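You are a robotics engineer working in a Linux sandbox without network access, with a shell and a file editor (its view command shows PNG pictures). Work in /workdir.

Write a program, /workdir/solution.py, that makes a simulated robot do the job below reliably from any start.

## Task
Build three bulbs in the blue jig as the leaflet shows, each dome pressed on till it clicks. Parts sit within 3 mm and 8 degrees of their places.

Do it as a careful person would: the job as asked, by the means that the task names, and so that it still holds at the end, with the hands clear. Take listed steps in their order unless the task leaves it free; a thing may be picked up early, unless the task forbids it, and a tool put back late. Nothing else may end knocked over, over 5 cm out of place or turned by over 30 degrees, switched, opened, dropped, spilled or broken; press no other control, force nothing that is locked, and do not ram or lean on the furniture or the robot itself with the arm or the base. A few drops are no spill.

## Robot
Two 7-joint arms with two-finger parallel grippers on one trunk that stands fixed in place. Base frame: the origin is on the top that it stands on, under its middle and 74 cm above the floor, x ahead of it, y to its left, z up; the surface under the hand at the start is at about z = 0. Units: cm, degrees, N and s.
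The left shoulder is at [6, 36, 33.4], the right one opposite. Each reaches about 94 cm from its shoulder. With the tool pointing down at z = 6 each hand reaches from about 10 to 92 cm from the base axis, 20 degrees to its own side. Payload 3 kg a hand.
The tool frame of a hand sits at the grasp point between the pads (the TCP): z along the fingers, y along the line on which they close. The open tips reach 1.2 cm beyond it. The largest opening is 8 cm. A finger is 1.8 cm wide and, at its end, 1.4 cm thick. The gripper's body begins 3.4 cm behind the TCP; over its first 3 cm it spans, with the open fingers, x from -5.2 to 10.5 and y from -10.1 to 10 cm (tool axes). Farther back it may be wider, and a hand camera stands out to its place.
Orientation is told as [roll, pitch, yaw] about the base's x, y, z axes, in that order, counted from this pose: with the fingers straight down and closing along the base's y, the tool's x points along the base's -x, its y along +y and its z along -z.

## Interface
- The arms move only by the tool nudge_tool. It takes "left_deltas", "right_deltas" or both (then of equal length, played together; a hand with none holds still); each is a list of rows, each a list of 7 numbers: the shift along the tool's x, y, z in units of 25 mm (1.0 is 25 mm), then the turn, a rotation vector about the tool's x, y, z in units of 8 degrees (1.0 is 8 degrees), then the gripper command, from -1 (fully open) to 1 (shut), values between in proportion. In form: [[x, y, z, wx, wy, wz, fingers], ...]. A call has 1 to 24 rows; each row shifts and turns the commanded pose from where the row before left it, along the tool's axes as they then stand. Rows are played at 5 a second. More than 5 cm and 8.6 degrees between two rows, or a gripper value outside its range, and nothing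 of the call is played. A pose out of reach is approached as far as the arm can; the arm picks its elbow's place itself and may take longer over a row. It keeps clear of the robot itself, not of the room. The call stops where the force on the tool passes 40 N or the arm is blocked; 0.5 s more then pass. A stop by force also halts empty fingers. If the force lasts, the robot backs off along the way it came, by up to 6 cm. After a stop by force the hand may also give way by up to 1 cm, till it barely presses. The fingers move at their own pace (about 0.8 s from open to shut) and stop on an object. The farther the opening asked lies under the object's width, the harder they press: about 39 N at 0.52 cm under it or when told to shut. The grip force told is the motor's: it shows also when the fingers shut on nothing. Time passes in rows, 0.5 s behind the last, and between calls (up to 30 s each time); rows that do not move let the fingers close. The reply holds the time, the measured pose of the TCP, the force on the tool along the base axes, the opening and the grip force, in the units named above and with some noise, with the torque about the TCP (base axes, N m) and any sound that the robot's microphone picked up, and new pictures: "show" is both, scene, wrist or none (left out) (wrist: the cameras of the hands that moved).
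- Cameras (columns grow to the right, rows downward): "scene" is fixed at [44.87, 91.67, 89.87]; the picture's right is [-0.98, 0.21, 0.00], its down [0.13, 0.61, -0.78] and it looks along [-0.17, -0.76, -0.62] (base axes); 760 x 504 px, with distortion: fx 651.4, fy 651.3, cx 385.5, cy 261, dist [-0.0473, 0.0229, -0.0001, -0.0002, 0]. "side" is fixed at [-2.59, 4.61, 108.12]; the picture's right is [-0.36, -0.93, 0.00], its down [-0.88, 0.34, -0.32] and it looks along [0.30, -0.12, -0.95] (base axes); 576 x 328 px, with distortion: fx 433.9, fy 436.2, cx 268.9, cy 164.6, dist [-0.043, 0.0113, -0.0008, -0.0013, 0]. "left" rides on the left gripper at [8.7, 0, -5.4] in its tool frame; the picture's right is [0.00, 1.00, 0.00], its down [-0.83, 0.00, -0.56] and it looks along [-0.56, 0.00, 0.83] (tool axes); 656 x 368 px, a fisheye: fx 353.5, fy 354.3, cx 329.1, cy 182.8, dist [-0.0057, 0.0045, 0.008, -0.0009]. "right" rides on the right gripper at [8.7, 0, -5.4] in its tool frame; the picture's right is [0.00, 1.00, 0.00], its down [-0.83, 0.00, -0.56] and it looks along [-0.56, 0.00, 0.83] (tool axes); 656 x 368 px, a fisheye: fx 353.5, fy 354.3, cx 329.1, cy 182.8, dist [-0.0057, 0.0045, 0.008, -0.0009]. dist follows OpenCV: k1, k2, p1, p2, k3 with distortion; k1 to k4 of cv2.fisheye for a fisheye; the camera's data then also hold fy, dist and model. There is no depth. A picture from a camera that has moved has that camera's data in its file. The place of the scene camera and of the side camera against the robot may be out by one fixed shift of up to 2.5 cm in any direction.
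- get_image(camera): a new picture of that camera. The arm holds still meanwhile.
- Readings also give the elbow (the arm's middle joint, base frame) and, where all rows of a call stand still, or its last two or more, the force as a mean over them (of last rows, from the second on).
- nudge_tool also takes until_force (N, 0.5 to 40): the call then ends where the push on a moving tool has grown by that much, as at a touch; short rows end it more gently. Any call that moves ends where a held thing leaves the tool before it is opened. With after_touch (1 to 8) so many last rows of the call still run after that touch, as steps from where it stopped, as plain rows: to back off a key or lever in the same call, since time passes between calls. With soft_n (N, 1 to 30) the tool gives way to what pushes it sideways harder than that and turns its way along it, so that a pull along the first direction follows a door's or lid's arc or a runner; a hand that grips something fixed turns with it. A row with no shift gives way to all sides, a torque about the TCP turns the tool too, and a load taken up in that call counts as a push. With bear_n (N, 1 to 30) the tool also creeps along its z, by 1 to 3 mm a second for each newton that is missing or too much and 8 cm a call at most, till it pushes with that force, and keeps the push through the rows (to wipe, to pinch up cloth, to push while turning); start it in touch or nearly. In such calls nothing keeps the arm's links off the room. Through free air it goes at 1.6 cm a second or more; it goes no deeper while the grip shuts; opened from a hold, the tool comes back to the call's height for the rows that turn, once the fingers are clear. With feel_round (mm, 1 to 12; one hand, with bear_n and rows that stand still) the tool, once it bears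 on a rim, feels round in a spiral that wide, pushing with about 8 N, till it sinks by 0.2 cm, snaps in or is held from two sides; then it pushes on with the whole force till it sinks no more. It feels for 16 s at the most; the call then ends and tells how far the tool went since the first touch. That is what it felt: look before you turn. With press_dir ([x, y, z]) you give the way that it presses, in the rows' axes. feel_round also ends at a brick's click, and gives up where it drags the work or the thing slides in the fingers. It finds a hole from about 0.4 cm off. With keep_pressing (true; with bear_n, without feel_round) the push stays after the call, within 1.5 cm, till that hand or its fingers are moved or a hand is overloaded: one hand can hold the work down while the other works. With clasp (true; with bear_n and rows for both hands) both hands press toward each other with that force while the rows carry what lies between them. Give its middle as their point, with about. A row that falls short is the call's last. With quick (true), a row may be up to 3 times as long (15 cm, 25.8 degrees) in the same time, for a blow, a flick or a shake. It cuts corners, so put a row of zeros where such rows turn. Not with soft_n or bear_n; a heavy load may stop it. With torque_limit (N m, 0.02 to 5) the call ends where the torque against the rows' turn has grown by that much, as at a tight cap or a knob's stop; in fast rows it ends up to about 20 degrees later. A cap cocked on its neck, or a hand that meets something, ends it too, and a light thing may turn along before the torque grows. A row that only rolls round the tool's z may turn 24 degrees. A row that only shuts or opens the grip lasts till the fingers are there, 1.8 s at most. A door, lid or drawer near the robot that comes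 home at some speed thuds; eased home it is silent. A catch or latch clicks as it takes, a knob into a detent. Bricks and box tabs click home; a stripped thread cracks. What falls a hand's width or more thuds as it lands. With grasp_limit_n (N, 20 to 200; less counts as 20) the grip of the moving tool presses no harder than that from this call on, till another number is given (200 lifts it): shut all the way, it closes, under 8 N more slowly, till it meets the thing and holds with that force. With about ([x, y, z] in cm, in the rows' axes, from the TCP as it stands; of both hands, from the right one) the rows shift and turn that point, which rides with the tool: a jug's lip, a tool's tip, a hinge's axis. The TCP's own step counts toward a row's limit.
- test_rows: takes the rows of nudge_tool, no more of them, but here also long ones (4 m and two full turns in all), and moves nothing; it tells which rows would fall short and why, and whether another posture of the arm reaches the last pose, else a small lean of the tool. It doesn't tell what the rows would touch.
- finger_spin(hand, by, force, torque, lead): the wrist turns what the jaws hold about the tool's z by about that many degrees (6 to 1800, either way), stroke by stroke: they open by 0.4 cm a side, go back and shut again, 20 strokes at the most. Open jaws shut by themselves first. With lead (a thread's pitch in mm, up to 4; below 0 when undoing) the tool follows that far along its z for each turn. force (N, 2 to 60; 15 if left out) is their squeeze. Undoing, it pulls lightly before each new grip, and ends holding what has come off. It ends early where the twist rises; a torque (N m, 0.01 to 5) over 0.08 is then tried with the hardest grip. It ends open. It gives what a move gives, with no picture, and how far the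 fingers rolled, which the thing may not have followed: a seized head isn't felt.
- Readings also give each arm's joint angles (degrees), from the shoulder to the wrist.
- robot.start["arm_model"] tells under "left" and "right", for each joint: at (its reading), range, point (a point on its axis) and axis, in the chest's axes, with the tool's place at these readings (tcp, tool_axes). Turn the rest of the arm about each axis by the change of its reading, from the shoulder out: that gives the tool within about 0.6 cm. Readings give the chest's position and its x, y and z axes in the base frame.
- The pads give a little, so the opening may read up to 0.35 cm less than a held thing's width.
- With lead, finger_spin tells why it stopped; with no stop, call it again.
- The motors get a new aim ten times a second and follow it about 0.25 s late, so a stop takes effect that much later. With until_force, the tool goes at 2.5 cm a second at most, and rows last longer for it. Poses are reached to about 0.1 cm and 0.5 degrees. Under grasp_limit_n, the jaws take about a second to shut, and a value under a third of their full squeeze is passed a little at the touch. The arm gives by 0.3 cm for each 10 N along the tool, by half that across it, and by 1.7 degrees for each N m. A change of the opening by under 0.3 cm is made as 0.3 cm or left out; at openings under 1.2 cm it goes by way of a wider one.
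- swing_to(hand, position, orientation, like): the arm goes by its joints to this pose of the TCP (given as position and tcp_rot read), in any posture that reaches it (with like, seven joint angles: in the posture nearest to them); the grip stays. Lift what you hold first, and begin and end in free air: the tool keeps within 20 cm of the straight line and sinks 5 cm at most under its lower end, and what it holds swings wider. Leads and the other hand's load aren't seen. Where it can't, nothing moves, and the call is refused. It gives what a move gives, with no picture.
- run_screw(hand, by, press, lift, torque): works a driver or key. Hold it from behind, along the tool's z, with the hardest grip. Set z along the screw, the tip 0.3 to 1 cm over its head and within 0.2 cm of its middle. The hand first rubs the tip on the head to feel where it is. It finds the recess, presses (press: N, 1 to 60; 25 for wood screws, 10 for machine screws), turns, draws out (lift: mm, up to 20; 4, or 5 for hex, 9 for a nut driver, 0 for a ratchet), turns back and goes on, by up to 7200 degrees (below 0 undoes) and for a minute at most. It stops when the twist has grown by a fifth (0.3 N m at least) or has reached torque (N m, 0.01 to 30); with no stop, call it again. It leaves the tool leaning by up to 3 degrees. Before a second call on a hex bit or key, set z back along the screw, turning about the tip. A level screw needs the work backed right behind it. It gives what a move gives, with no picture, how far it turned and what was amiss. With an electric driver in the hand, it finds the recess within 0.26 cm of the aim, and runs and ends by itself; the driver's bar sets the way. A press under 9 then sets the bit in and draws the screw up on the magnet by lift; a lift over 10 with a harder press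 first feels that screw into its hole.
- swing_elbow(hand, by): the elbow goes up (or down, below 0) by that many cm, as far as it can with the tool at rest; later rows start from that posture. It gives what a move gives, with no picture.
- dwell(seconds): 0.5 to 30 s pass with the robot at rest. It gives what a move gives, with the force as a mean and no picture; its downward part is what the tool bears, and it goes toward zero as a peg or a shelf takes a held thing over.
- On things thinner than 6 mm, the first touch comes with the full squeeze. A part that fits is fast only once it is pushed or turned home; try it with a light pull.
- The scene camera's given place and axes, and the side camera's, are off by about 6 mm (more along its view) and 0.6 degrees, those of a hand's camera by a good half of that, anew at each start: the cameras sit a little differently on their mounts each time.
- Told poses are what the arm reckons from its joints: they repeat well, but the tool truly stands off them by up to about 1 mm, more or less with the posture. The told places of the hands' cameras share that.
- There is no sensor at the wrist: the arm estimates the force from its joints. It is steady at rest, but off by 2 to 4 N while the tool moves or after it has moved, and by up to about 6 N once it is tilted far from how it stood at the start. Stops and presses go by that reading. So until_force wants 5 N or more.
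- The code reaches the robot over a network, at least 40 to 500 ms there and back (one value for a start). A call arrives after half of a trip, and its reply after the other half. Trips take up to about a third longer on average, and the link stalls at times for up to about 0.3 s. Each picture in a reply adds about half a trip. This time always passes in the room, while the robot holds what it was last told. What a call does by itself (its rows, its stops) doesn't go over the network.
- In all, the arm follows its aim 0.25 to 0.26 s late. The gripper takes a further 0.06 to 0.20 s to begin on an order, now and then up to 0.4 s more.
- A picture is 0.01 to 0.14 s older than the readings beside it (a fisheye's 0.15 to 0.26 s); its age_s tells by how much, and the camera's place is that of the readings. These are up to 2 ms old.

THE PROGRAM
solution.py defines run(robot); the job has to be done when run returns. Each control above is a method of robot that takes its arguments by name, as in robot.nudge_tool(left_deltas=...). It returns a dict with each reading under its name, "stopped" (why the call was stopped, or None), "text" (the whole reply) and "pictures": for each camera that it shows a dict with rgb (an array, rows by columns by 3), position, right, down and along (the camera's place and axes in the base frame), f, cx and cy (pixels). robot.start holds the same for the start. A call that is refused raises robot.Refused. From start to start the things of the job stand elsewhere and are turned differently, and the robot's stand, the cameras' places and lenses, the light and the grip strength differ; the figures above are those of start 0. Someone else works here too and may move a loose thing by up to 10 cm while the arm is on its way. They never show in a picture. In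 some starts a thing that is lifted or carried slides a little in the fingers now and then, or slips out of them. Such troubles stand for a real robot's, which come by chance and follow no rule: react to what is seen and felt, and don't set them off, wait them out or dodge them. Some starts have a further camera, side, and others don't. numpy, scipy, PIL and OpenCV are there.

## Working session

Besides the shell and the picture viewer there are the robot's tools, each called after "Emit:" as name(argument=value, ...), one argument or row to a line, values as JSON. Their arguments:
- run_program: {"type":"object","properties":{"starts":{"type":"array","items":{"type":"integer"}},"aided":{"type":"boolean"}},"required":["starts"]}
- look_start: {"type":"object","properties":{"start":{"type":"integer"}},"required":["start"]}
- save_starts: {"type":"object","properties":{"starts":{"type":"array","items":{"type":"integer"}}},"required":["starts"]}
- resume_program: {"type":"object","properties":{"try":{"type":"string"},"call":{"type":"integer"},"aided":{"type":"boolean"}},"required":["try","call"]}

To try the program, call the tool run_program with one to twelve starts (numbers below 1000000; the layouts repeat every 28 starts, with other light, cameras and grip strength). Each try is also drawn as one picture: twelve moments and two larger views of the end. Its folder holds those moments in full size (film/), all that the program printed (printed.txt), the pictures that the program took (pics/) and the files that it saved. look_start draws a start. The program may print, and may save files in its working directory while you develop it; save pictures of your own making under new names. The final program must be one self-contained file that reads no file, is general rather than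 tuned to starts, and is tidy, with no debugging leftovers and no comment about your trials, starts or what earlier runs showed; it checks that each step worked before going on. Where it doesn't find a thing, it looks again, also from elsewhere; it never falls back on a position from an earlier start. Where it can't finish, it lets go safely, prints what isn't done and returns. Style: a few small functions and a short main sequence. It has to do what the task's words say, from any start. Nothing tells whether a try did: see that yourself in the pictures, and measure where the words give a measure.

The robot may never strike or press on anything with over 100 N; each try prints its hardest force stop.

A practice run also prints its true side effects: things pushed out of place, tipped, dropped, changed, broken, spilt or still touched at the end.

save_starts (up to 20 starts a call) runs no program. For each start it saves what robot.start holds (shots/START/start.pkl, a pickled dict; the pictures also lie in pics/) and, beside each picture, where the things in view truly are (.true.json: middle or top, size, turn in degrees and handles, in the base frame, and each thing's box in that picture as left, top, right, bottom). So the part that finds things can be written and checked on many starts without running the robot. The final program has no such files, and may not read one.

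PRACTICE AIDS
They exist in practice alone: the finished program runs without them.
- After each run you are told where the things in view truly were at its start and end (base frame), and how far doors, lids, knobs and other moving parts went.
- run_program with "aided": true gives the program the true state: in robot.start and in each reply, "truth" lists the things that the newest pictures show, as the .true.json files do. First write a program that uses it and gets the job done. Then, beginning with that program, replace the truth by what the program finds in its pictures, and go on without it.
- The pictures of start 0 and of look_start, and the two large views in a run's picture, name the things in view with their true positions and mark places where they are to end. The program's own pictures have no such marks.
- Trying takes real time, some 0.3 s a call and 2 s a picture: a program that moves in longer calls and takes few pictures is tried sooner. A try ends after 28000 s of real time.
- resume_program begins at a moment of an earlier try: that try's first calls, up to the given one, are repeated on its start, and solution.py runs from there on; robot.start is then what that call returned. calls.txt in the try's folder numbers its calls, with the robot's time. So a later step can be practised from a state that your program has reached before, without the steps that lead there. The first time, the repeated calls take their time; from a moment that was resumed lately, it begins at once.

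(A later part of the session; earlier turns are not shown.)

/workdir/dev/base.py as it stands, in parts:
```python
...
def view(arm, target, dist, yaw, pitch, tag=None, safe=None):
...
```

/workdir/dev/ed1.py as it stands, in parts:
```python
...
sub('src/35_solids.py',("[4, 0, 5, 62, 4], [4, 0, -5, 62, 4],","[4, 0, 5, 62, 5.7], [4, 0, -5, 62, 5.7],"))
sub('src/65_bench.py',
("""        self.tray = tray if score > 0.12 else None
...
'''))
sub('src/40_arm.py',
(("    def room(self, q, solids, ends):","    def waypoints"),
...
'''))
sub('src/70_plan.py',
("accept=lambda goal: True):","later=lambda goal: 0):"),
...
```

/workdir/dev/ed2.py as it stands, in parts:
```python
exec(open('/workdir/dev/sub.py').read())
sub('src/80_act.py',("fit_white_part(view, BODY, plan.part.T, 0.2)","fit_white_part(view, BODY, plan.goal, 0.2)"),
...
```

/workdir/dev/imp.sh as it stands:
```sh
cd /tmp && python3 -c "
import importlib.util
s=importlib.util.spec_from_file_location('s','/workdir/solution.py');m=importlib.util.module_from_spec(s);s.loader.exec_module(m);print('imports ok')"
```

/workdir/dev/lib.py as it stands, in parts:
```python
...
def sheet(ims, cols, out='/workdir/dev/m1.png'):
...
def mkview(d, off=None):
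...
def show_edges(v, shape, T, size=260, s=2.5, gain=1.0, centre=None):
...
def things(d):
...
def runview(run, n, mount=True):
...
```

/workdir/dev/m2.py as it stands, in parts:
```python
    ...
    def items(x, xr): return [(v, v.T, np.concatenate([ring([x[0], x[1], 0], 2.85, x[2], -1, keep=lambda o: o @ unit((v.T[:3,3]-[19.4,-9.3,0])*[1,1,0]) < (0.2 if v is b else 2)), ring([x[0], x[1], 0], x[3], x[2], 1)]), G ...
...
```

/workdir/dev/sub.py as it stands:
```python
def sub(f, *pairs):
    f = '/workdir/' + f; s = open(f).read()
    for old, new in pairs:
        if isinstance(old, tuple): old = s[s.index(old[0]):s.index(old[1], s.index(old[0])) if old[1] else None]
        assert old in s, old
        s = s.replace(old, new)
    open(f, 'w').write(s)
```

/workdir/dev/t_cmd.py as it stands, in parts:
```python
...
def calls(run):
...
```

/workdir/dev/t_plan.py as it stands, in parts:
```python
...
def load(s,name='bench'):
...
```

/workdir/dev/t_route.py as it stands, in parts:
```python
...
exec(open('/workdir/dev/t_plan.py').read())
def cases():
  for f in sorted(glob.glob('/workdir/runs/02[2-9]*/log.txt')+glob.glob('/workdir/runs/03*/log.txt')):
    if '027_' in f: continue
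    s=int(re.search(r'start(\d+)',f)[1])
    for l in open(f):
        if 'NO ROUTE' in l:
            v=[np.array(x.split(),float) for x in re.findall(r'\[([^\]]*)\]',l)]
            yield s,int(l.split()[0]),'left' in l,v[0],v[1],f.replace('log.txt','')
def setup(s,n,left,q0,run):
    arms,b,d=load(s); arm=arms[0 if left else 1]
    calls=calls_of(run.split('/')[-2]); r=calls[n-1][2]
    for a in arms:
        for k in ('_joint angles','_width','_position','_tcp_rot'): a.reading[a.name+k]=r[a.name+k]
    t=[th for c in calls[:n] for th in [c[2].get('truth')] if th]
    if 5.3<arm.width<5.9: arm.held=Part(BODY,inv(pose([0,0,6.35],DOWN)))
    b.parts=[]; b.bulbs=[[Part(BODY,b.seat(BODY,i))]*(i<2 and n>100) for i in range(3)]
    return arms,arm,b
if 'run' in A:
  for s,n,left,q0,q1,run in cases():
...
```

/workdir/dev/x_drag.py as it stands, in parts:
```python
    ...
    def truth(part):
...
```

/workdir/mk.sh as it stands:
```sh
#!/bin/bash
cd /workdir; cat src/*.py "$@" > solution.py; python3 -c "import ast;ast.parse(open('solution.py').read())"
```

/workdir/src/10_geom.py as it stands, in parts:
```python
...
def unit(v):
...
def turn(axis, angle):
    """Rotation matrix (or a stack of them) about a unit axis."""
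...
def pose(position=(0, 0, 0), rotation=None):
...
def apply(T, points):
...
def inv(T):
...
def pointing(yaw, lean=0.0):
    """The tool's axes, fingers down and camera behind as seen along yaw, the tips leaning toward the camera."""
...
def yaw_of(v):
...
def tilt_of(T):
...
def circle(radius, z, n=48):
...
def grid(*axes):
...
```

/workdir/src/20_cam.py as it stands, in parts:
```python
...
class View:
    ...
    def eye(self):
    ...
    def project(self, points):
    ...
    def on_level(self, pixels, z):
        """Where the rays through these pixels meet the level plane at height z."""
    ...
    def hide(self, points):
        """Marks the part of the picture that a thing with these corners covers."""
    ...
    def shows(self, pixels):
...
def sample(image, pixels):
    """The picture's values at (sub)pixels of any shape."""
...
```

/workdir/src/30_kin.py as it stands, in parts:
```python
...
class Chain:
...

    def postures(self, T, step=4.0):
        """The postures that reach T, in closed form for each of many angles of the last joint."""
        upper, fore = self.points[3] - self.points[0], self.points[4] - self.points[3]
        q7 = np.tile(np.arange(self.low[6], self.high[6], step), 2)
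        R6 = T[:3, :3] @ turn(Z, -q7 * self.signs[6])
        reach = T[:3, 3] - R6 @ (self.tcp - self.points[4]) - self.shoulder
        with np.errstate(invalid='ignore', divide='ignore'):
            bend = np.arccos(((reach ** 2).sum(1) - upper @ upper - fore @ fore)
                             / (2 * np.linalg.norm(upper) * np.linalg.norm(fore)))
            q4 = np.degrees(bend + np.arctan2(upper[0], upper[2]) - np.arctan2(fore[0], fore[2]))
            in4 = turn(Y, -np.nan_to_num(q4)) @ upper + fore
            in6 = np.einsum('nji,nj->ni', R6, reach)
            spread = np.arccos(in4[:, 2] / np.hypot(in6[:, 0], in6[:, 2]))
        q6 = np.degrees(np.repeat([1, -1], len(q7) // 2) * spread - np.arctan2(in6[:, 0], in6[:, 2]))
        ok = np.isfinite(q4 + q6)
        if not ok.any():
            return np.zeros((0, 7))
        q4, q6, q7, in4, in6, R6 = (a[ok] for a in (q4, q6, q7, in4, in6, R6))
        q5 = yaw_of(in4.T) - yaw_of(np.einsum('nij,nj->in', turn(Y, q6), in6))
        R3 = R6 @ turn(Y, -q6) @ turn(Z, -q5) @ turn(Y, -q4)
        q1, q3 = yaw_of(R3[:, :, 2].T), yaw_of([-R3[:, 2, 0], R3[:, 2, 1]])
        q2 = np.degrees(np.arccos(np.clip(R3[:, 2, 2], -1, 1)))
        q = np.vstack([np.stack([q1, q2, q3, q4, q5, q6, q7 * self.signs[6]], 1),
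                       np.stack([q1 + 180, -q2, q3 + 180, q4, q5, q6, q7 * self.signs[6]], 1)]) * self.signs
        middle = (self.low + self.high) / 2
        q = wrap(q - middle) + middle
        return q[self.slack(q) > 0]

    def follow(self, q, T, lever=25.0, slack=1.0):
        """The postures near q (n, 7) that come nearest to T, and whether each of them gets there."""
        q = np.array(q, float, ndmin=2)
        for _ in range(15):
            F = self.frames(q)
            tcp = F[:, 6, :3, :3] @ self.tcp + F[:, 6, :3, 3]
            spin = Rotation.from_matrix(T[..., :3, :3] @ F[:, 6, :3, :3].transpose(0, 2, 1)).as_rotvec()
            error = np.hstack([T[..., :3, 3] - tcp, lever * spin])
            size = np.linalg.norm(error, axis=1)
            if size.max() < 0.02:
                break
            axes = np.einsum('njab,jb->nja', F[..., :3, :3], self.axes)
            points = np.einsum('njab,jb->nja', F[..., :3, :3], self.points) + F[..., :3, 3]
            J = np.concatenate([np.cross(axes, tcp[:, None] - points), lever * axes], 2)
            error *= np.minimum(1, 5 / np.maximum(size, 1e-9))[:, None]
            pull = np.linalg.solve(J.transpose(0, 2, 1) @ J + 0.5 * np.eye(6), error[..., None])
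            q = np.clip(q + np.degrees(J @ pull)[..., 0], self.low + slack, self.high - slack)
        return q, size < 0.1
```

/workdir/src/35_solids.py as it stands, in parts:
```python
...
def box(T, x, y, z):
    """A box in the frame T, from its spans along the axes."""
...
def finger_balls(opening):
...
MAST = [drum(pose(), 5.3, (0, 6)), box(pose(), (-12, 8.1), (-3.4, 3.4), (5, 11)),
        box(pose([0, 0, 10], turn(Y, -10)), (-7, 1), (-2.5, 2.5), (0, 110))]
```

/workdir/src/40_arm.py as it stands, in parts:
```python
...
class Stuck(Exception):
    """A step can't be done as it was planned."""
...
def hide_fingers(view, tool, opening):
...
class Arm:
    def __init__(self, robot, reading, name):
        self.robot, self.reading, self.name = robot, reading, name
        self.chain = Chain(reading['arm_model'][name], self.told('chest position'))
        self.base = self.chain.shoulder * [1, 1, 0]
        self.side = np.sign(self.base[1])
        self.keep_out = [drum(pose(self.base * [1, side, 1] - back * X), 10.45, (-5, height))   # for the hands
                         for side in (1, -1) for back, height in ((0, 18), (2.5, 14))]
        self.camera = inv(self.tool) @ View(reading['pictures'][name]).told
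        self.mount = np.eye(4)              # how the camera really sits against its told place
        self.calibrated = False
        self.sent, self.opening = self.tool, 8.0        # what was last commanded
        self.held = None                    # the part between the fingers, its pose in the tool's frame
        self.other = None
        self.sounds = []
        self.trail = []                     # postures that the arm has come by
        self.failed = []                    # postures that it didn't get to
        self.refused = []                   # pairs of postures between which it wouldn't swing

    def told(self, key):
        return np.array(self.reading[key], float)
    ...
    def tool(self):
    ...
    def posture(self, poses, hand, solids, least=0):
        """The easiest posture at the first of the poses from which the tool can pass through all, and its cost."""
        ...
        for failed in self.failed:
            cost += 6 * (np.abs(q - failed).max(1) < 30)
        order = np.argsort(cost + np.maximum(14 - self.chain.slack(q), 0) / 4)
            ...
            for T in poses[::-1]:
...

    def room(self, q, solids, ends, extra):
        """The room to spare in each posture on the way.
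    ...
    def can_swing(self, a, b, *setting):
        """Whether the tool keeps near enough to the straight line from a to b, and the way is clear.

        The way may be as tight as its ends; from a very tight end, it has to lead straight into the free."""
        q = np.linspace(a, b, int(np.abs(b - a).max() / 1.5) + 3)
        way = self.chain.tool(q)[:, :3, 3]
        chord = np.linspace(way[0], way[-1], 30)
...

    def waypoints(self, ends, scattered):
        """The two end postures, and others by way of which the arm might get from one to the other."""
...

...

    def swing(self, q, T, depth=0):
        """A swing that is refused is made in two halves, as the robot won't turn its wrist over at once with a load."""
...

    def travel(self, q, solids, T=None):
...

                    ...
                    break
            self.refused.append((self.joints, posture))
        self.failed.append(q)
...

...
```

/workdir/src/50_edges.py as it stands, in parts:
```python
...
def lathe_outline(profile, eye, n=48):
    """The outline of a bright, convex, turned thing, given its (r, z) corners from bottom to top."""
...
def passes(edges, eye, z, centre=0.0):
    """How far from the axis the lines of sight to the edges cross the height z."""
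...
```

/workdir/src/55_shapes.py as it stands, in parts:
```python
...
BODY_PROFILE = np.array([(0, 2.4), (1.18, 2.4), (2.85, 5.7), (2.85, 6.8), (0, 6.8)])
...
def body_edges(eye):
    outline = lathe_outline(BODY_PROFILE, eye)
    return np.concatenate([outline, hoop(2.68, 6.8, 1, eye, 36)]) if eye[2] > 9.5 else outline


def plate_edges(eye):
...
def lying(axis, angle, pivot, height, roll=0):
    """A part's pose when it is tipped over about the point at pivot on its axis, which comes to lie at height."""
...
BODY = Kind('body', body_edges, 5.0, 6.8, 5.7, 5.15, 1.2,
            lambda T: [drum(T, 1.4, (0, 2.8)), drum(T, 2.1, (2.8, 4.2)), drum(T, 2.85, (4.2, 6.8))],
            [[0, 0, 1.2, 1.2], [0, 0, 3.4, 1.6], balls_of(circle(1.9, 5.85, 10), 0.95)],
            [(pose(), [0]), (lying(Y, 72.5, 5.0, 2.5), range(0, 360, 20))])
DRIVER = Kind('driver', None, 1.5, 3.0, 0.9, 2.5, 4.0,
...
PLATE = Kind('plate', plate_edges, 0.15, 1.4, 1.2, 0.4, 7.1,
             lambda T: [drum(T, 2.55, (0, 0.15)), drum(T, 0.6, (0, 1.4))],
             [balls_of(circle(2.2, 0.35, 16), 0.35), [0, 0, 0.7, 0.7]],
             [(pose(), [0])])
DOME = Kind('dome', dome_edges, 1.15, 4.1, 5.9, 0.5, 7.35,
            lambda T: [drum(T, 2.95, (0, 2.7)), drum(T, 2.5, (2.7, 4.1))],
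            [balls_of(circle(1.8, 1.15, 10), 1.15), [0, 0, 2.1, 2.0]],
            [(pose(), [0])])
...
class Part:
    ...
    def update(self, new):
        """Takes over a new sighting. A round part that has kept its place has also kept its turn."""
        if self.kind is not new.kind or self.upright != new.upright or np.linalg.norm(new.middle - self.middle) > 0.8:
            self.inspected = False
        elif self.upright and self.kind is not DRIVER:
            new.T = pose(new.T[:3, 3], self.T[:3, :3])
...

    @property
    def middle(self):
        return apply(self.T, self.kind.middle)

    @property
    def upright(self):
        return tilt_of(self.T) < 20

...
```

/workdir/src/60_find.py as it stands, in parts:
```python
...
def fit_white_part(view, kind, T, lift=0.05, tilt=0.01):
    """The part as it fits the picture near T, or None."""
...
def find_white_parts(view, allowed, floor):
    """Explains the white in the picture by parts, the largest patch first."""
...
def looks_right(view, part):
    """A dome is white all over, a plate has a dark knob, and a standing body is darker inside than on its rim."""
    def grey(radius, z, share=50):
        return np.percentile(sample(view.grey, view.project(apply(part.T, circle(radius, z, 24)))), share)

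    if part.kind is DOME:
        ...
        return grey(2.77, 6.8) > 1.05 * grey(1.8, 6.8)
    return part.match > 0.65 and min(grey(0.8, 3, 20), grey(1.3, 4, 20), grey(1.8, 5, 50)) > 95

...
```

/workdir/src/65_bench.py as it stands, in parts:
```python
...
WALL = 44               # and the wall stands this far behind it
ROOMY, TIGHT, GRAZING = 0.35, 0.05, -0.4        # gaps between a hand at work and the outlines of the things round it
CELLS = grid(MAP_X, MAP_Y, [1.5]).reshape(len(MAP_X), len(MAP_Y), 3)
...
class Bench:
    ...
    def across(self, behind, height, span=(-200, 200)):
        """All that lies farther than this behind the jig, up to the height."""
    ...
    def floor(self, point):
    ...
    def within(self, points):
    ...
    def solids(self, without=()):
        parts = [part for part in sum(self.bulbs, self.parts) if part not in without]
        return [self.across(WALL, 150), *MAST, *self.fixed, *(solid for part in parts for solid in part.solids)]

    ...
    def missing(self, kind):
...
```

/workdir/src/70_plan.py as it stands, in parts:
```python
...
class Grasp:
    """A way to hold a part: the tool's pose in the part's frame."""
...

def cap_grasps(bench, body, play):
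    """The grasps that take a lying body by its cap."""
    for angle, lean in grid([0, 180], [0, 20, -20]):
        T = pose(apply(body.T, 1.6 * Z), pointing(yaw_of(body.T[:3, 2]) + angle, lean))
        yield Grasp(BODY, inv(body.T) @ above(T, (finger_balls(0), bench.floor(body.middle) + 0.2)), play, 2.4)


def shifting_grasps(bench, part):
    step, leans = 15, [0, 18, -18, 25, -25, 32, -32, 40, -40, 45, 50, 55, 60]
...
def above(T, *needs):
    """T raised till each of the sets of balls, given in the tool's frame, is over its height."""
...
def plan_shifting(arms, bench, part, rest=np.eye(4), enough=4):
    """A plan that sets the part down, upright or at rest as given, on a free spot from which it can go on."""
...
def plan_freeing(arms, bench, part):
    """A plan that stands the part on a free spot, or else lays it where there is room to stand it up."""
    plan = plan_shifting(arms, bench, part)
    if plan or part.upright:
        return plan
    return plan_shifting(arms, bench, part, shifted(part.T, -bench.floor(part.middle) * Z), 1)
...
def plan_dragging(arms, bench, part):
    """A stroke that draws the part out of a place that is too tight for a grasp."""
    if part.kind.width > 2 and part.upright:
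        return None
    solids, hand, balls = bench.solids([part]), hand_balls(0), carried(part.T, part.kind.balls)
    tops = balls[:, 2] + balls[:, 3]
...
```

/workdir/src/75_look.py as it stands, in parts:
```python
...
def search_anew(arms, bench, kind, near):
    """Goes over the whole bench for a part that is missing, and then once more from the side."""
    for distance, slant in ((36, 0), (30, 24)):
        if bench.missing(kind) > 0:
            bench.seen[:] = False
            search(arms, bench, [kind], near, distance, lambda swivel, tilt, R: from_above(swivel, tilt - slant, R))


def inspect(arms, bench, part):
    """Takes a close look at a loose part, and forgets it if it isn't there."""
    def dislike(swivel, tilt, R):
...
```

```bash
cd /workdir && cat > /tmp/e.py <<'EOF'
exec(open('/workdir/dev/sub.py').read())
sub('dev/t_route.py',("r=calls[n-1][2]","r={k:v for c in calls[:n] for k,v in c[2].items()}"),
("a.reading[a.name+k]=r[a.name+k]","a.reading[a.name+k]=r.get(a.name+k,a.reading[a.name+k])"),
("def cases():\n","def cases():\n  seen=[]\n"),
("            yield s,","            if any(np.abs(np.r_[v[0][:6],v[1][:6]]-o).max()<12 for o in seen): continue\n            seen.append(np.r_[v[0][:6],v[1][:6]])\n            yield s,"),
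("if 'run' in A:","for f in A[1:]: exec(open(f).read())\nif 'run' in A:"))
EOF
python3 /tmp/e.py; timeout 560 python3 dev/t_route.py run 2>&1 | sed -E 's/ +/ /g'
```

```text
114 359 r w0.0 [ 46 -56 98 160 42 81 -50] [-80 -10 0 105 0 65 0] [1.1 6.5] NO 2s
117 125 r w5.7 [ 20 68 78 124 -78 68 89] [ 101 12 -64 152 -154 -25 59] [ 2.3 -3.3] NO 2s
118 25 l w8.0 [66 52 -2 63 34 69 31] [ 54 49 21 98 -3 -5 -185] [3. 2.2] 1 0s
118 193 r w7.8 [-31 76 86 160 -57 88 65] [ 63 10 3 157 -157 -29 -162] [1.7 1.1] NO 2s
120 70 r w3.3 [ 78 76 -88 159 60 97 -51] [-103 23 68 157 161 -30 -122] [2.6 2.1] NO 1s
120 121 l w3.8 [-78 -10 -2 105 0 65 0] [ 13 66 63 122 2 10 90] [6.5 0.7] NO 2s
127 131 r w8.0 [ 132 7 -51 162 -164 -33 -3] [-24 63 81 159 -46 85 55] [0.4 2.3] NO 2s
128 32 l w8.0 [ 44 53 28 97 -39 -2 -193] [-80 -10 0 105 0 65 0] [2.3 6.5] 3 0s
131 132 r w5.6 [ 64 12 10 155 -157 -29 -156] [-138 80 89 158 -73 92 49] [1.5 0.6] NO 2s
132 399 r w1.9 [ 39 28 3 106 -1 105 1] [ 75 -20 63 153 11 87 13] [6.5 2.6] NO 7s
132 401 l w0.0 [-76 -10 -3 105 -1 65 0] [ -6 -80 98 95 29 80 -59] [6.5 3. ] NO 2s
138 216 r w3.9 [58 66 16 45 11 86 13] [-140 -57 -139 87 -34 36 -23] [4.6 0.8] NO 2s
138 221 r w3.6 [58 66 16 44 11 86 13] [-148 -75 -116 73 -49 62 -64] [4.8 1.2] NO 2s
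141 28 r w8.0 [-77 -10 -3 105 -1 65 1] [-35 13 78 150 153 -29 -53] [6.5 4.6] 3 0s
147 421 l w8.0 [-76 -10 -4 105 -1 65 1] [-148 -70 -122 82 -43 44 -45] [6.5 0.8] NO 1s
187 147 r w7.8 [-82 -10 2 105 0 65 0] [-28 63 81 160 -72 50 -55] [ 6.5 -0.7] NO 2s
192 241 r w5.7 [-14 7 -4 153 1 21 9] [-61 84 87 160 -90 83 -6] [2.3 0.2] NO 2s
192 303 r w5.7 [-26 8 3 150 -2 22 23] [-61 84 87 160 -90 83 54] [2.3 0.2] NO 2s
214 142 r w5.7 [-130 74 86 160 -88 74 -25] [-49 -3 -11 164 -2 19 -13] [1.6 0.2] NO 2s
229 29 r w8.0 [-76 -10 -3 105 -1 65 0] [-21 10 78 151 159 -28 -59] [6.5 3.7] 3 1s
229 147 r w7.2 [ 12 3 32 151 -2 61 2] [-11 -74 107 98 32 73 -65] [1.1 2.7] NO 4s
229 180 r w7.8 [-77 -10 -2 105 0 65 0] [ 67 34 16 116 -120 -16 76] [6.5 0.4] NO 2s
229 187 r w7.8 [-77 -10 -2 105 0 65 0] [ 74 33 9 120 -105 -19 -117] [6.5 1.1] NO 2s
229 192 l w7.8 [-131 19 -89 156 7 70 -23] [ 63 -7 30 171 36 61 8] [1.1 1.3] NO 2s
229 199 r w7.8 [-77 -10 -3 105 0 65 0] [ 40 44 44 119 -131 -4 -106] [6.5 1.6] NO 1s
229 206 r w0.0 [-77 -10 -3 105 0 65 0] [ 35 55 67 117 -64 57 48] [6.5 1.1] NO 2s
```

```bash
cd /workdir && cat > dev/x_rrt.py <<'EOF'
def explore(self, ends, setting):
    """Postures that link the two ends by short steps, from a tree of such steps grown at each end."""
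    chance, trees = np.random.default_rng(len(self.refused)), [[[end]] for end in ends]
    least = min(self.room(ends, *setting).min(), 0) - 0.05
    for i in range(2500):
        near, far = trees[i % 2], trees[1 - i % 2]
        target = np.clip(near[chance.integers(len(near))][-1] + chance.normal(0, 40, 7), self.chain.low + 2, self.chain.high - 2)
        for tree in near, far:
            way = tree[cdist([way[-1] for way in tree], [target]).argmin()]
            q = np.linspace(way[-1], target, 2 + int(np.abs(target - way[-1]).max() / 2))[1:]
            steps = np.cumprod(self.room(q, *setting) > least).sum()
            if steps < min(3, len(q)):
                break
            tree.append(way + list(q[:steps][::-10][::-1]))
            target = q[steps - 1]
        else:
            if steps == len(q):
                print(i,end=' ')
                return np.array(near[-1] + far[-1])
    return ends
Arm.explore=explore
_w=Arm.waypoints
def w(self,ends,scattered):
    if scattered<200: return _w(self,ends,scattered)
    return np.vstack([_w(self,ends,0),self.explore(ends,(SOL[0],self.chain.tool(ends)[:,:3,3],0))])
Arm.waypoints=w
SOL=[0]; _r=Arm.route
def r(self,goal,solids):
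    SOL[0]=solids; return _r(self,goal,solids)
Arm.route=r
EOF
timeout 570 python3 dev/t_route.py run dev/x_rrt.py 2>&1 | sed -E 's/ +/ /g; s/\[[^]]*\] \[[^]]*\]//'
```

```text
52 114 359 r w0.0  [1.1 6.5] NO 3s
32 117 125 r w5.7  [ 2.3 -3.3] NO 2s
118 25 l w8.0  [3. 2.2] 1 0s
31 118 193 r w7.8  [1.7 1.1] NO 2s
25 120 70 r w3.3  [2.6 2.1] 3 2s
50 120 121 l w3.8  [6.5 0.7] 3 2s
168 127 131 r w8.0  [0.4 2.3] 4 5s
128 32 l w8.0  [2.3 6.5] 3 0s
53 131 132 r w5.6  [1.5 0.6] NO 3s
38 132 399 r w1.9  [6.5 2.6] NO 7s
7 132 401 l w0.0  [6.5 3. ] NO 1s
32 138 216 r w3.9  [4.6 0.8] NO 2s
106 138 221 r w3.6  [4.8 1.2] NO 4s
141 28 r w8.0  [6.5 4.6] 3 0s
8 147 421 l w8.0  [6.5 0.8] NO 1s
10 187 147 r w7.8  [ 6.5 -0.7] 3 1s
9 192 241 r w5.7  [2.3 0.2] NO 2s
9 192 303 r w5.7  [2.3 0.2] NO 2s
38 214 142 r w5.7  [1.6 0.2] 3 3s
229 29 r w8.0  [6.5 3.7] 3 1s
40 229 147 r w7.2  [1.1 2.7] NO 3s
17 229 180 r w7.8  [6.5 0.4] 3 1s
46 229 187 r w7.8  [6.5 1.1] 3 2s
12 229 192 l w7.8  [1.1 1.3] NO 2s
9 229 199 r w7.8  [6.5 1.6] 3 1s
120 229 206 r w0.0  [6.5 1.1] NO 4s
```

```bash
cd /workdir && cat > /tmp/e.py <<'EOF'
exec(open('/workdir/dev/sub.py').read())
sub('src/40_arm.py',
('''        q = np.linspace(a, b, int(np.abs(b - a).max() / 1.5) + 3)
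        way =''','''        if any(np.abs(np.r_[a, b] - pair).max() < 10 for pair in self.refused):
            return False
        q = np.linspace(a, b, int(np.abs(b - a).max() / 1.5) + 3)
        way ='''),
('self.refused.append((self.joints, posture))','self.refused.append(np.r_[self.joints, posture])'),
(('    def waypoints(self, ends, scattered):','    def swing(self, q, T, depth=0):'),
'''    def waypoints(self, ends):
        """Postures by way of which the arm might get from the one end to the other."""
        tools = self.chain.tool(ends)
        raised = [self.chain.follow(ends, pose(shift) @ tools, lever, 6)[0] for shift, lever in (
            (4 * Z, 25), (9 * Z, 25), (9 * Z, 2), (17 * Z, 10), (30 * Z, 5), ([10, 0, 10], 10), ([-10, 0, 10], 10),
            ([8, 20 * self.side, 14], 5), ([5, -20 * self.side, 14], 5))]
        hubs = [[q1, -25, 0, 125, 0, 80, q7] for q1 in range(-90, 91, 45) for q7 in (-100, 20)]
        middles = ends.mean(0) + grid([0], [-25, 0], [0], [-25, -50], [0], [0, 30], [0])
        return self.chain.limited(np.vstack([*raised, hubs, middles, *self.trail[-10:]]))

    def short_way(self, ends, setting):
        """The shortest chain of clear swings by the waypoints, or None."""
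        nodes = self.waypoints(ends)
        nodes = np.vstack([ends, nodes[self.room(nodes, *setting) > -0.1]])
        places = self.chain.tool(nodes)[:, :3, 3]
        cost, clear = 1 + cdist(nodes, nodes, 'chebyshev') / 90 + cdist(places, places) / 25, set()
        for _ in range(300):
            before = dijkstra(cost, indices=1, return_predecessors=True)[1]
            path = [0]
            while path[-1] not in (1, -9999):
                path.append(before[path[-1]])
            if path[-1] != 1:
                break
            for i, j in set(zip(path, path[1:])) - clear:
                if not self.can_swing(nodes[i], nodes[j], *setting):
                    cost[i, j] = cost[j, i] = 0
                    break
                clear.add((i, j))
            else:
                return list(nodes[path[1:]])
        return None

    def grow(self, tree, target, setting):
        """Carries the nearest of the tree's ways on toward the target while it is clear. Whether it gets there."""
        way = tree[cdist([way[-1] for way in tree], [target]).argmin()]
        q = np.linspace(way[-1], target, int(np.abs(target - way[-1]).max() / 1.5) + 3)
        room = np.minimum(self.room(q, *setting), 0)
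        steps = np.cumprod(room + 0.03 > np.maximum.accumulate(room)).sum()
        if steps > 2:
            tree.append(way + list(q[steps - 1:0:-12][::-1]))
        return steps == len(q)

    def winding_way(self, ends, setting):
        """A chain of clear swings, or None: from each end, ways grow at random till two of them meet."""
        trees = [[[end]] for end in ends]
        for i in range(400):
            near, far = trees[i % 2], trees[1 - i % 2]
            target = near[self.chance.integers(len(near))][-1] + self.chance.normal(0, 40, 7)
            self.grow(near, self.chain.limited(target), setting)
            if self.grow(far, near[-1][-1], setting):
                return self.straightened(trees[0][-1] + trees[1][-1][::-1], setting)
        return None

    def straightened(self, way, setting):
        for i in range(len(way) - 1, 0, -1):
            if self.can_swing(way[0], way[i], *setting):
                rest = self.straightened(way[i:], setting) if way[i + 1:] else []
                return None if rest is None else [way[i]] + rest
        return None

    def route(self, goal, solids):
        """Postures that lead to the goal by clear swings."""
        ends = np.array([self.joints, goal])
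        for extra in (3, 0):
            setting = solids, self.chain.tool(ends)[:, :3, 3], extra
            way = self.short_way(ends, setting) or min(
                filter(None, (self.winding_way(ends, setting) for _ in range(3))), key=len, default=None)
            if way:
                return way
        self.failed.append(goal)
        raise Stuck('there is no clear way')

'''),
('''        self.refused = []                   # pairs of postures between which it wouldn't swing
''','''        self.refused = []                   # pairs of postures between which it wouldn't swing
        self.chance = np.random.default_rng(0)
'''),
('cost += 6 * (np.abs(q - failed).max(1) < 30)','cost += 6 * (np.abs(q - failed)[:, :6].max(1) < 30)'))
sub('src/30_kin.py',
('''    def postures(self, T, step=4.0):''','''    def limited(self, q, slack=2.0):
        return np.clip(q, self.low + slack, self.high - slack)

    def postures(self, T, step=4.0):'''),
('q = np.clip(q + np.degrees(J @ pull)[..., 0], self.low + slack, self.high - slack)','q = self.limited(q + np.degrees(J @ pull)[..., 0], slack)'))
EOF
python3 /tmp/e.py; ./mk.sh dev/log.py; bash dev/imp.sh; timeout 570 python3 dev/t_route.py run 2>&1 | sed -E 's/ +/ /g; s/\[[^]]*\] \[[^]]*\]//' | tr '\n' ';'
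```

```text
imports ok
114 359 r w0.0  [1.1 6.5] 3 10s;117 125 r w5.7  [ 2.3 -3.3] 5 20s;118 25 l w8.0  [3. 2.2] 1 0s;118 193 r w7.8  [1.7 1.1] 3 16s;120 70 r w3.3  [2.6 2.1] 4 5s;120 121 l w3.8  [6.5 0.7] 3 3s;127 131 r w8.0  [0.4 2.3] 4 18s;128 32 l w8.0  [2.3 6.5] 3 0s;131 132 r w5.6  [1.5 0.6] 4 30s;132 399 r w1.9  [6.5 2.6] 3 5s;132 401 l w0.0  [6.5 3. ] 5 2s;138 216 r w3.9  [4.6 0.8] 7 8s;138 221 r w3.6  [4.8 1.2] 5 8s;141 28 r w8.0  [6.5 4.6] 3 0s;147 421 l w8.0  [6.5 0.8] 6 8s;187 147 r w7.8  [ 6.5 -0.7] 4 7s;192 241 r w5.7  [2.3 0.2] 4 5s;192 303 r w5.7  [2.3 0.2] 3 4s;214 142 r w5.7  [1.6 0.2] 4 7s;229 29 r w8.0  [6.5 3.7] 2 1s;229 147 r w7.2  [1.1 2.7] 4 3s;229 180 r w7.8  [6.5 0.4] 3 2s;229 187 r w7.8  [6.5 1.1] 3 5s;229 192 l w7.8  [1.1 1.3] 3 2s;229 199 r w7.8  [6.5 1.6] 3 4s;229 206 r w0.0  [6.5 1.1] 3 5s;
```

```bash
cd /workdir && grep -A8 "def runview" dev/lib.py; grep -A10 "def show_edges" dev/lib.py; cat > /tmp/v.py <<'EOF'
exec(open('/workdir/dev/lib.py').read())
T=pose([26.8,23.0,6.8],turn(X,180)); ims=[]
for n in range(37,70):
    try: v=runview('029_start188',n)
    except Exception: break
    v=v[0] if isinstance(v,tuple) else v
    px=v.project(np.array([26.8,23,3]))
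    if v.shows(px) and unit(v.eye-[26.8,23,3])[2]>0.64 and len(ims)<6: ims.append(show_edges(v,body_edges,T,110,2.5)); print(n,unit(v.eye-[26.8,23,3])[2].round(2),end='; ')
sheet(ims,3)
EOF
python3 /tmp/v.py
```

```text
def runview(run, n, mount=True):
    d = pickle.load(open(sorted(glob.glob(f'/workdir/runs/*{run}/v{n:03d}.pkl'))[-1], 'rb')); v = mkview(d)
    if mount: v.T = v.told @ d['mount']
    return v
def calls_of(run):
    f=open(sorted(glob.glob(f'/workdir/runs/*{run}/calls.pkl'))[-1],'rb'); out=[]
    try:
        while True: out.append(pickle.load(f))
    except EOFError: return out
def show_edges(v, shape, T, size=260, s=2.5, gain=1.0, centre=None):
    e = shape(apply(inv(T), v.eye)); P = apply(T, e[:, 0]); ok = v.shows(v.project(P))
    return draw(v, [P[~ok], P[ok]], size=size, s=s, gain=gain, centre=centre)
def things(d):
    tr=d.get('truth') or []
    return tr['things'] if isinstance(tr,dict) else tr
def runview(run, n, mount=True):
    d = pickle.load(open(sorted(glob.glob(f'/workdir/runs/*{run}/v{n:03d}.pkl'))[-1], 'rb')); v = mkview(d)
    if mount: v.T = v.told @ d['mount']
    return v
def calls_of(run):
37 1.0; 38 0.87; 42 0.65; 44 0.8; 48 0.73; 55 0.67; 
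```

View /workdir/dev/m1.png

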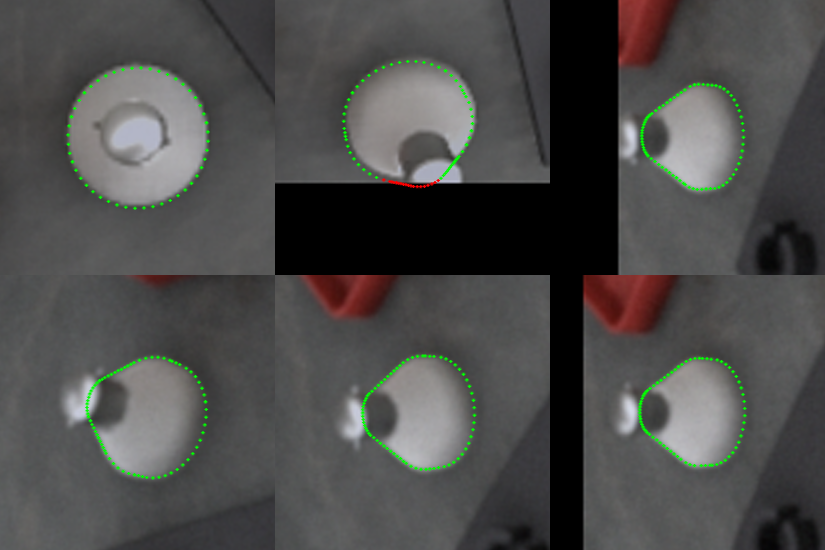

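```bash
cd /workdir && cat > /tmp/e.py <<'EOF'
exec(open('/workdir/dev/sub.py').read())
sub('src/55_shapes.py',
("[(pose(), [0]), (lying(Y, 72.5, 5.0, 2.5), range(0, 360, 20))])","[(pose(), [0]), (lying(Y, 72.5, 5.0, 2.5), range(0, 360, 20)), (lying(Y, 180, 6.8, 0), [0])])"),
('''        if self.kind is not new.kind or self.upright != new.upright or np.linalg.norm(new.middle - self.middle) > 0.8:
            self.inspected = False
''','''        tipped = abs(tilt_of(new.T) - tilt_of(self.T)) > 20
        if self.kind is not new.kind or tipped or np.linalg.norm(new.middle - self.middle) > 0.8:
            self.inspected = False
'''),
('''    @property
    def solids(self):''','''    @property
    def on_head(self):
        return tilt_of(self.T) > 135

    @property
    def solids(self):'''))
sub('src/60_find.py',
('''    """A dome is white all over, a plate has a dark knob, and a standing body is darker inside than on its rim."""''',
'''    """A dome is white all over, a plate has a dark knob, and a body has a dark cap and is darker inside than out."""'''),
('''    return part.match > 0.65 and min(''','''    if part.on_head:
        return part.match > 0.65 and grey(2.1, 4.2) > max(100, 1.15 * grey(1.1, 1.6, 20))
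    return part.match > 0.65 and min('''))
sub('src/70_plan.py',
(('def cap_grasps(bench, body, play):','def shifting_grasps'),
'''def cap_grasps(bench, body, play):
    """The grasps that take a body by its cap when it lies or stands on its head."""
    for angle, lean in grid([0, 180], [45, -45, 55, -35] if body.on_head else [0, 20, -20]):
        T = pose(apply(body.T, (1.3 if body.on_head else 1.6) * Z), pointing(yaw_of(body.T[:3, 1]) + 90 + angle, lean))
        yield Grasp(BODY, inv(body.T) @ above(T, (finger_balls(0), bench.floor(body.middle) + 0.2)), play, 2.4)


'''),
('''    plan = plan_shifting(arms, bench, part)
    if plan or part.upright:
''','''    if part.on_head:
        for _ in range(12):     # being round, it may be thought of as turned any way
            part.T = part.T @ pose(rotation=turn(Z, 30))
            plan = plan_shifting(arms, bench, part, lying(Y, 90, 5.0, 2.85), 1)
            if plan:
                return plan
        return None
    plan = plan_shifting(arms, bench, part)
    if plan or part.upright:
'''),
('''    if part.kind.width > 2 and part.upright:
        return None
    solids''','''    if part.kind.width > 2 and (part.upright or part.on_head):
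        return None
    solids'''))
sub('src/65_bench.py',
("        return [self.across(WALL, 150), *MAST, *self.fixed, *(solid for part in parts for solid in part.solids)]",
"        room = [self.across(WALL, 150), box(pose(), (-90, 120), (-200, 200), (CEILING, 200))]\n        return room + MAST + self.fixed + [solid for part in parts for solid in part.solids]"),
("ROOMY, TIGHT","CEILING = 90            # the arms keep under this height\nROOMY, TIGHT"))
EOF
python3 /tmp/e.py; ./mk.sh dev/log.py; bash dev/imp.sh; sed -n 1,30p dev/t_find.py | cut -c1-200; cat > /tmp/v.py <<'EOF'
exec(open('/workdir/dev/lib.py').read())
for n in range(37,70):
    try: v=runview('029_start188',n)
    except Exception: break
    px=v.project(np.array([26.8,23,3]))
    if v.shows(px) and unit(v.eye-[26.8,23,3])[2]>0.64:
        al=np.zeros(v.grey.shape,np.uint8); cv2.circle(al,px.astype(int),60,1,-1)
        ps=[p for p in find_white_parts(v,al>0,lambda p:0) if np.linalg.norm(p.middle[:2]-[26.8,23])<6]
        T=pose([26.8,23.0,6.8],turn(X,180)); p=fit_white_part(v,BODY,T)
        g=lambda r,z,s=50: np.percentile(sample(v.grey, v.project(apply(p.T, circle(r,z,24)))),s).round()
        print(n,[(p.kind.name,round(tilt_of(p.T)),round(p.match,2),p.middle.round(1)) for p in ps],p and (round(p.match,2),g(2.1,4.2),g(1.1,1.6,20)))
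EOF
python3 /tmp/v.py | sed 's/np.float[0-9]*//g'
```

```text
imports ok
exec(open('/workdir/dev/lib.py').read()); exec(open('/workdir/dev/truth.py').read())
NAME={'bulb body':BODY,'bulb driver':DRIVER,'diode plate':PLATE,'opal dome':DOME}
JY={28:-13,34:-43,39:-53,41:-38,45:-13.5,51:-3}
bad=[]; errs={k.name:[] for k in KINDS}; tt=[]
for s in JY:
    tr=[t for t in truth(s%28) if t['name'] in NAME]; lf=[t for t in truth(s%28) if t['name']=='leaflet' and abs(t['centre'][1]-JY[s])<40]
    def floor(p): return 0.6 if abs(p[0]-29)<7.15 and abs(p[1]-JY[s]-29)<11.4 else 0.0
    for i,d in enumerate(pickle.load(open(f'runs/011_start{s}/shots.pkl','rb'))):
        v=mkview(d); H,W=v.grey.shape
        for y in (36,-36): v.hide(np.vstack([circle(7,0)+[6,y,0],circle(6,30)+[6,y,0],grid([-9.4,6],[y-9.5,y+9.5],[0,2])]))
        Lf=pose([lf[0]['centre'][0],lf[0]['centre'][1],0],turn(Z,lf[0]['yaw'])) if lf else pose([60,-55.2,0],turn(Z,-94.5))
        v.hide(apply(Lf,np.vstack([grid([-21.5,21.5],[-10,10],[0]),grid([-21.5,21.5],[10],[27])])))
        G=v.on_level(grid(range(H),range(W))[:,::-1].reshape(H,W,2),2.0)
        allowed=(G[...,0]>-5)&(G[...,0]<57)&(np.abs(G[...,1]-JY[s])<59)&(v.hidden==0)&(np.linalg.norm(G-v.eye,axis=-1)<1.6*v.eye[2])
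        t0=time.time(); ps=find_white_parts(v,allowed,floor); t1=time.time(); ps+=find_drivers(v,allowed,floor); tt.append((t1-t0,time.time()-t1))
        used=set()
        for t in tr:
            k=NAME[t['name']]; c=np.array(t['centre']); px=v.project(c)
            vis=v.shows(v.project(c+circle(k.width/2+.3,0,12))).all() and allowed[int(px[1]),int(px[0])]
            m=[p for p in ps if p.kind is k and np.linalg.norm(apply(p.T,Z*t['size'][2]/2)-c)<1.5]
            if m:
                p=m[0]; used.add(id(p)); e=apply(p.T,Z*t['size'][2]/2)-c; ye=0
                if k is DRIVER and t['tilt']==0: ye=wrap(yaw_of(p.T[:3,0])-t['yaw'])
                if k is BODY and t['tilt']==0 and np.hypot(*(v.eye-c)[:2])<.4*v.eye[2]:
                    a,q=pocket_turn(v,p.T); print('   pocket',round(wrap(a+yaw_of(p.T[:3,0])-t['yaw'],180)),round(q,3),round(p.distance))
                errs[k.name].append([*e,ye,tilt_of(p.T)-t['tilt'],p.match])
                if abs(tilt_of(p.T)-t['tilt'])>10 or abs(ye)>25: print(s,i,'WRONG',t['name'],t['centre'],t['tilt'],round(tilt_of(p.T)),round(ye),round(p.match,2)); bad.append(draw(v,[],centre=c,size=8
            elif vis: print(s,i,'MISSED',t['name'],t['centre'],t['tilt'],round(np.linalg.norm(c-v.eye))); bad.append(draw(v,[],centre=c,size=80,s=3))
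        for p in ps:
            if id(p) not in used: print(s,i,'FALSE',p.kind.name,p.middle,round(p.match,2)); bad.append(draw(v,[p.hull[::5]],centre=p.middle,size=80,s=3))
37 [('body', 180, (1.0), array([26.9, 22.9,  1.8]))] ((1.0), (147.0), (114.0))
38 [('dome', 0, (0.93), array([27.3, 22.8,  1.1]))] ((0.85), (157.0), (80.0))
42 [('dome', 0, (0.53), array([27. , 22.6,  1.1]))] ((0.55), (151.0), (70.0))
44 [('dome', 0, (0.77), array([27.1, 22.7,  1.1]))] ((0.64), (136.0), (71.0))
48 [('dome', 0, (0.67), array([27.1, 22.6,  1.1]))] ((0.62), (139.0), (71.0))
55 [('dome', 0, (0.54), array([27. , 22.6,  1.1]))] ((0.66), (142.0), (71.0))
58 [('dome', 0, (0.89), array([26.5, 22.8,  1.1]))] ((0.78), (144.0), (67.0))
59 [('dome', 0, (0.9), array([27.1, 22.9,  1.1]))] ((0.85), (152.0), (93.0))
62 [('body', 180, (1.0), array([26.8, 23. ,  1.8]))] ((1.0), (155.0), (116.0))
```

```bash
cd /workdir && cat > /tmp/e.py <<'EOF'
exec(open('/workdir/dev/sub.py').read())
sub('src/55_shapes.py',
('''    outline = lathe_outline(BODY_PROFILE, eye)
''','''    outline = lathe_outline(BODY_PROFILE, eye)
    if eye[2] < -5:     # the cap stands before it
        return outline[np.min([passes(outline, eye, z) for z in (0, 1.2, 2.3)], 0) > 1.3]
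'''))
sub('src/75_look.py',
('''    """Goes over the whole bench for a part that is missing, and then once more from the side."""
    for distance, slant in ((36, 0), (30, 24)):
        if''','''    """Goes over the whole bench for a part that is missing, and then once more from the side.

    Where there seem to be too many of another kind, it may have been taken for one of them."""
    for distance, slant in ((36, 0), (30, 24), (28, 0)):
        for part in sorted(bench.parts, key=lambda part: np.linalg.norm(part.middle - near)):
            if bench.missing(kind) > 0 > bench.missing(part.kind) and part in bench.parts and not part.inspected:
                with suppress(Stuck):
                    inspect(arms, bench, part)
        if'''))
EOF
python3 /tmp/e.py; ./mk.sh dev/log.py; bash dev/imp.sh; python3 /tmp/v.py | sed 's/np.float[0-9]*//g'; cat > dev/t_conf.py <<'EOF'
"""white parts found in saved pictures against the truth. usage: t_conf.py share offset RUN..."""
import sys; A=sys.argv[1:]; sys.argv=sys.argv[:1]; __name__='x'
exec(open('/workdir/dev/t_plan.py').read())
from collections import Counter
C=Counter(); NAME={'bulb body':BODY,'diode plate':PLATE,'opal dome':DOME}
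def cls(k,t): return k.name+('' if t<20 else '-lying' if t<135 else '-head')
for run in sorted(r for a in A[2:] for r in glob.glob(f'/workdir/runs/{a}_*')):
    try: d=pickle.load(open(run+'/bench.pkl','rb'))
    except Exception: continue
    b=Bench()
    for k in 'jig tray fixed screens'.split(): setattr(b,k,d[k])
    for f in sorted(glob.glob(run+'/v*.pkl'))[8+int(A[1])::int(A[0])]:
        d=pickle.load(open(f,'rb'))
        if d['held'] or d['tag'].split('/')[-1] not in ('','search','inspect'): continue
        v=mkview(d); v.T=v.told@d['mount']; hide_fingers(v,pose(d['p'],d['R']),d['w'])
        for y in (36,-36): v.hide(np.vstack([circle(7,0)+[6,y,0],circle(6,30)+[6,y,0],grid([-9.4,6],[y-9.5,y+9.5],[0,2])]))
        for c in b.screens: v.hide(c)
        tr=[t for t in things(d) if t['name'] in NAME]
        for t in tr:
            if t['centre'][2]>4.3: v.hide(np.vstack([circle(3,z)+[*t['centre'][:2],0] for z in (2,8,t['centre'][2]+2)]))
        H,W=v.grey.shape; G=v.on_level(grid(range(H),range(W))[:,::-1].reshape(H,W,2),2.0)
        for p in find_white_parts(v,b.within(G)&(v.hidden==0)&(unit(v.eye-G)[...,2]>.64),b.floor):
            if v.shows(v.project(p.hull)).mean()<=.75: continue
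            t=min(tr,key=lambda t:np.linalg.norm(p.middle[:2]-t['centre'][:2]),default=None)
            tc=cls(NAME[t['name']],t['tilt']) if t and np.linalg.norm(p.middle[:2]-t['centre'][:2])<4 else 'nothing'
            pc=cls(p.kind,tilt_of(p.T)); C[tc+('' if tc==pc else '>'+pc)]+=1
            if tc!=pc: print(f[14:],tc,pc,p.middle.round(),'m%.2f d%.0f'%(p.match,p.distance))
print(dict(C))
EOF
(timeout 560 python3 dev/t_conf.py 4 0 029 > /tmp/c1.txt 2>&1 & timeout 560 python3 dev/t_conf.py 4 1 026 024 > /tmp/c2.txt 2>&1; wait); tail -n 12 /tmp/c1.txt /tmp/c2.txt
```

```text
imports ok
37 [('body', 180, (1.0), array([26.9, 22.9,  1.8]))] ((1.0), (147.0), (114.0))
38 [('body', 180, (1.0), array([27. , 22.8,  1.8]))] ((1.0), (157.0), (80.0))
42 [('body', 180, (0.77), array([26.6, 23.2,  1.8]))] ((0.74), (150.0), (70.0))
44 [('body', 180, (0.87), array([26.7, 23. ,  1.8]))] ((0.87), (136.0), (72.0))
48 [('body', 180, (0.83), array([26.7, 23. ,  1.8]))] ((0.81), (139.0), (71.0))
55 [('body', 180, (0.83), array([26.7, 23.1,  1.8]))] ((0.83), (143.0), (71.0))
58 [('body', 180, (1.0), array([26.9, 22.9,  1.8]))] ((1.0), (141.0), (68.0))
59 [('body', 180, (0.96), array([26.8, 22.9,  1.8]))] ((0.96), (153.0), (91.0))
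62 [('body', 180, (1.0), array([26.8, 23. ,  1.8]))] ((1.0), (155.0), (116.0))
==> /tmp/c1.txt <==
029_start188/v033.pkl dome body-head [ 15. -17.   2.] m1.00 d42
029_start188/v049.pkl dome body-head [ 14. -17.   2.] m1.00 d35
029_start188/v057.pkl dome body-head [ 14. -17.   2.] m1.00 d36
029_start188/v057.pkl dome body-head [ 45. -51.   2.] m1.00 d40
029_start188/v061.pkl dome body-head [ 15. -17.   2.] m1.00 d38
029_start190/v009.pkl dome body-head [ 44. -35.   2.] m1.00 d46
029_start192/v021.pkl body-lying body-head [24. 10.  2.] m0.83 d42
029_start192/v053.pkl dome body-head [ 41. -34.   2.] m1.00 d45
029_start208/v009.pkl dome body-head [ 31. -61.   2.] m1.00 d40
029_start210/v009.pkl dome body-head [  7. -20.   2.] m1.00 d40
029_start210/v009.pkl dome body-head [ 9. -8.  2.] m1.00 d44
{'dome': 52, 'dome>body-head': 15, 'plate': 60, 'body': 34, 'body-lying': 7, 'body-head': 3, 'body-lying>body-head': 1}

==> /tmp/c2.txt <==
026_start164/v010.pkl dome body-head [ 24. -24.   2.] m1.00 d42
026_start166/v010.pkl dome body-head [ 38. -16.   2.] m1.00 d42
026_start168/v010.pkl dome body-head [ 33. -32.   2.] m1.00 d40
026_start169/v010.pkl dome body-head [ 31. -41.   2.] m1.00 d41
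026_start169/v010.pkl dome body-head [ 42. -41.   2.] m1.00 d40
026_start170/v010.pkl dome body-head [39. -3.  2.] m1.00 d44
026_start170/v038.pkl dome body-head [39. -5.  2.] m1.00 d39
026_start171/v010.pkl dome body-head [ 24. -50.   2.] m1.00 d41
026_start171/v010.pkl dome body-head [ 27. -23.   2.] m1.00 d42
026_start172/v010.pkl dome body-head [ 40. -22.   2.] m1.00 d44
026_start173/v010.pkl dome body-head [ 36. -35.   2.] m1.00 d40
{'dome>body-head': 22, 'dome': 104, 'plate': 110, 'body': 91, 'body-lying': 13}
```

```bash
cd /workdir && cat > /tmp/v2.py <<'EOF'
exec(open('/workdir/dev/lib.py').read())
import re
def feats(v,T):
    eye=apply(inv(T),v.eye); out=[]
    for r,z in ((1.1,2.0),(1.1,1.5),(0.95,0)):
        c=circle(r,z,24); c=c[c[:,:2]@eye[:2]>0]
        out.append(np.percentile(sample(v.grey,v.project(apply(T,c))),30))
    c=circle(1.7,3.4,24); c=c[c[:,:2]@eye[:2]>0]; w=np.median(sample(v.grey,v.project(apply(T,c))))
    return np.r_[np.degrees(np.arccos(-unit(eye)[2])),w,np.array(out)/w]
print('true')
for n in (37,38,42,44,48,55,58,59,62):
    v=runview('029_start188',n); p=fit_white_part(v,BODY,pose([26.8,23.0,6.8],turn(X,180))); print(feats(v,p.T).round(2))
F=[]
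for l in open('/tmp/c1.txt').readlines()+open('/tmp/c2.txt').readlines():
    m=re.match(r'(\S+)/v(\d+).pkl dome body-head \[ *(\S+) +(\S+)',l)
    if m:
        v=runview(m[1],int(m[2])); p=fit_white_part(v,BODY,pose([float(m[3]),float(m[4]),6.8],turn(X,180)))
        if p: F.append(feats(v,p.T))
print('false',len(F)); print(np.percentile(F,[0,10,50,100],0).round(2))
EOF
python3 /tmp/v2.py
```

```text
true
[  2.95 160.71   0.73   0.74   0.81]
[ 32.34 147.08   0.55   0.54   1.17]
[ 52.98 165.56   0.39   0.41   0.84]
[ 40.35 144.52   0.53   0.48   1.16]
[ 46.73 162.22   0.43   0.43   0.95]
[ 51.2  166.44   0.4    0.42   0.86]
[ 37.71 150.46   0.48   0.44   0.88]
[ 32.6  150.61   0.63   0.6    1.21]
[  0.86 173.29   0.83   0.84   0.8 ]
false 37
[[ 25.68 141.26   0.94   0.7    0.35]
 [ 26.97 186.47   0.98   0.91   0.37]
 [ 31.31 200.2    0.99   0.98   0.61]
 [ 43.53 218.91   1.11   1.11   1.11]]
```

```bash
cd /workdir && cat > /tmp/e.py <<'EOF'
exec(open('/workdir/dev/sub.py').read())
sub('src/60_find.py',
('''    def grey(radius, z, share=50):
        return np.percentile(sample(view.grey, view.project(apply(part.T, circle(radius, z, 24)))), share)
''','''    def grey(radius, z, share=50, side=slice(None)):
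        return np.percentile(sample(view.grey, view.project(apply(part.T, circle(radius, z, 24)[side]))), share)
'''),
('''        return part.match > 0.65 and grey(2.1, 4.2) > max(100, 1.15 * grey(1.1, 1.6, 20))
''','''        near = circle(1, 0, 24) @ apply(inv(part.T), view.eye) > 0
        return part.match > 0.65 and grey(1.7, 3.4, 50, near) > max(100, 1.14 * grey(1.1, 2.0, 30, near))
'''))
EOF
python3 /tmp/e.py; ./mk.sh dev/log.py; bash dev/imp.sh; (timeout 570 python3 dev/t_conf.py 2 0 029 023 > /tmp/c1.txt 2>&1 & timeout 570 python3 dev/t_conf.py 2 1 026 024 > /tmp/c2.txt 2>&1; wait); tail -n 10 /tmp/c1.txt /tmp/c2.txt
```

```text
imports ok
==> /tmp/c1.txt <==
023_start122/v013.pkl dome body-head [  3. -21.   2.] m0.98 d61
{'plate': 227, 'dome': 261, 'body': 143, 'dome>body-head': 1, 'body-lying': 32, 'body-head': 5}

==> /tmp/c2.txt <==
{'dome': 216, 'plate': 183, 'body': 129, 'body-lying': 23}
```

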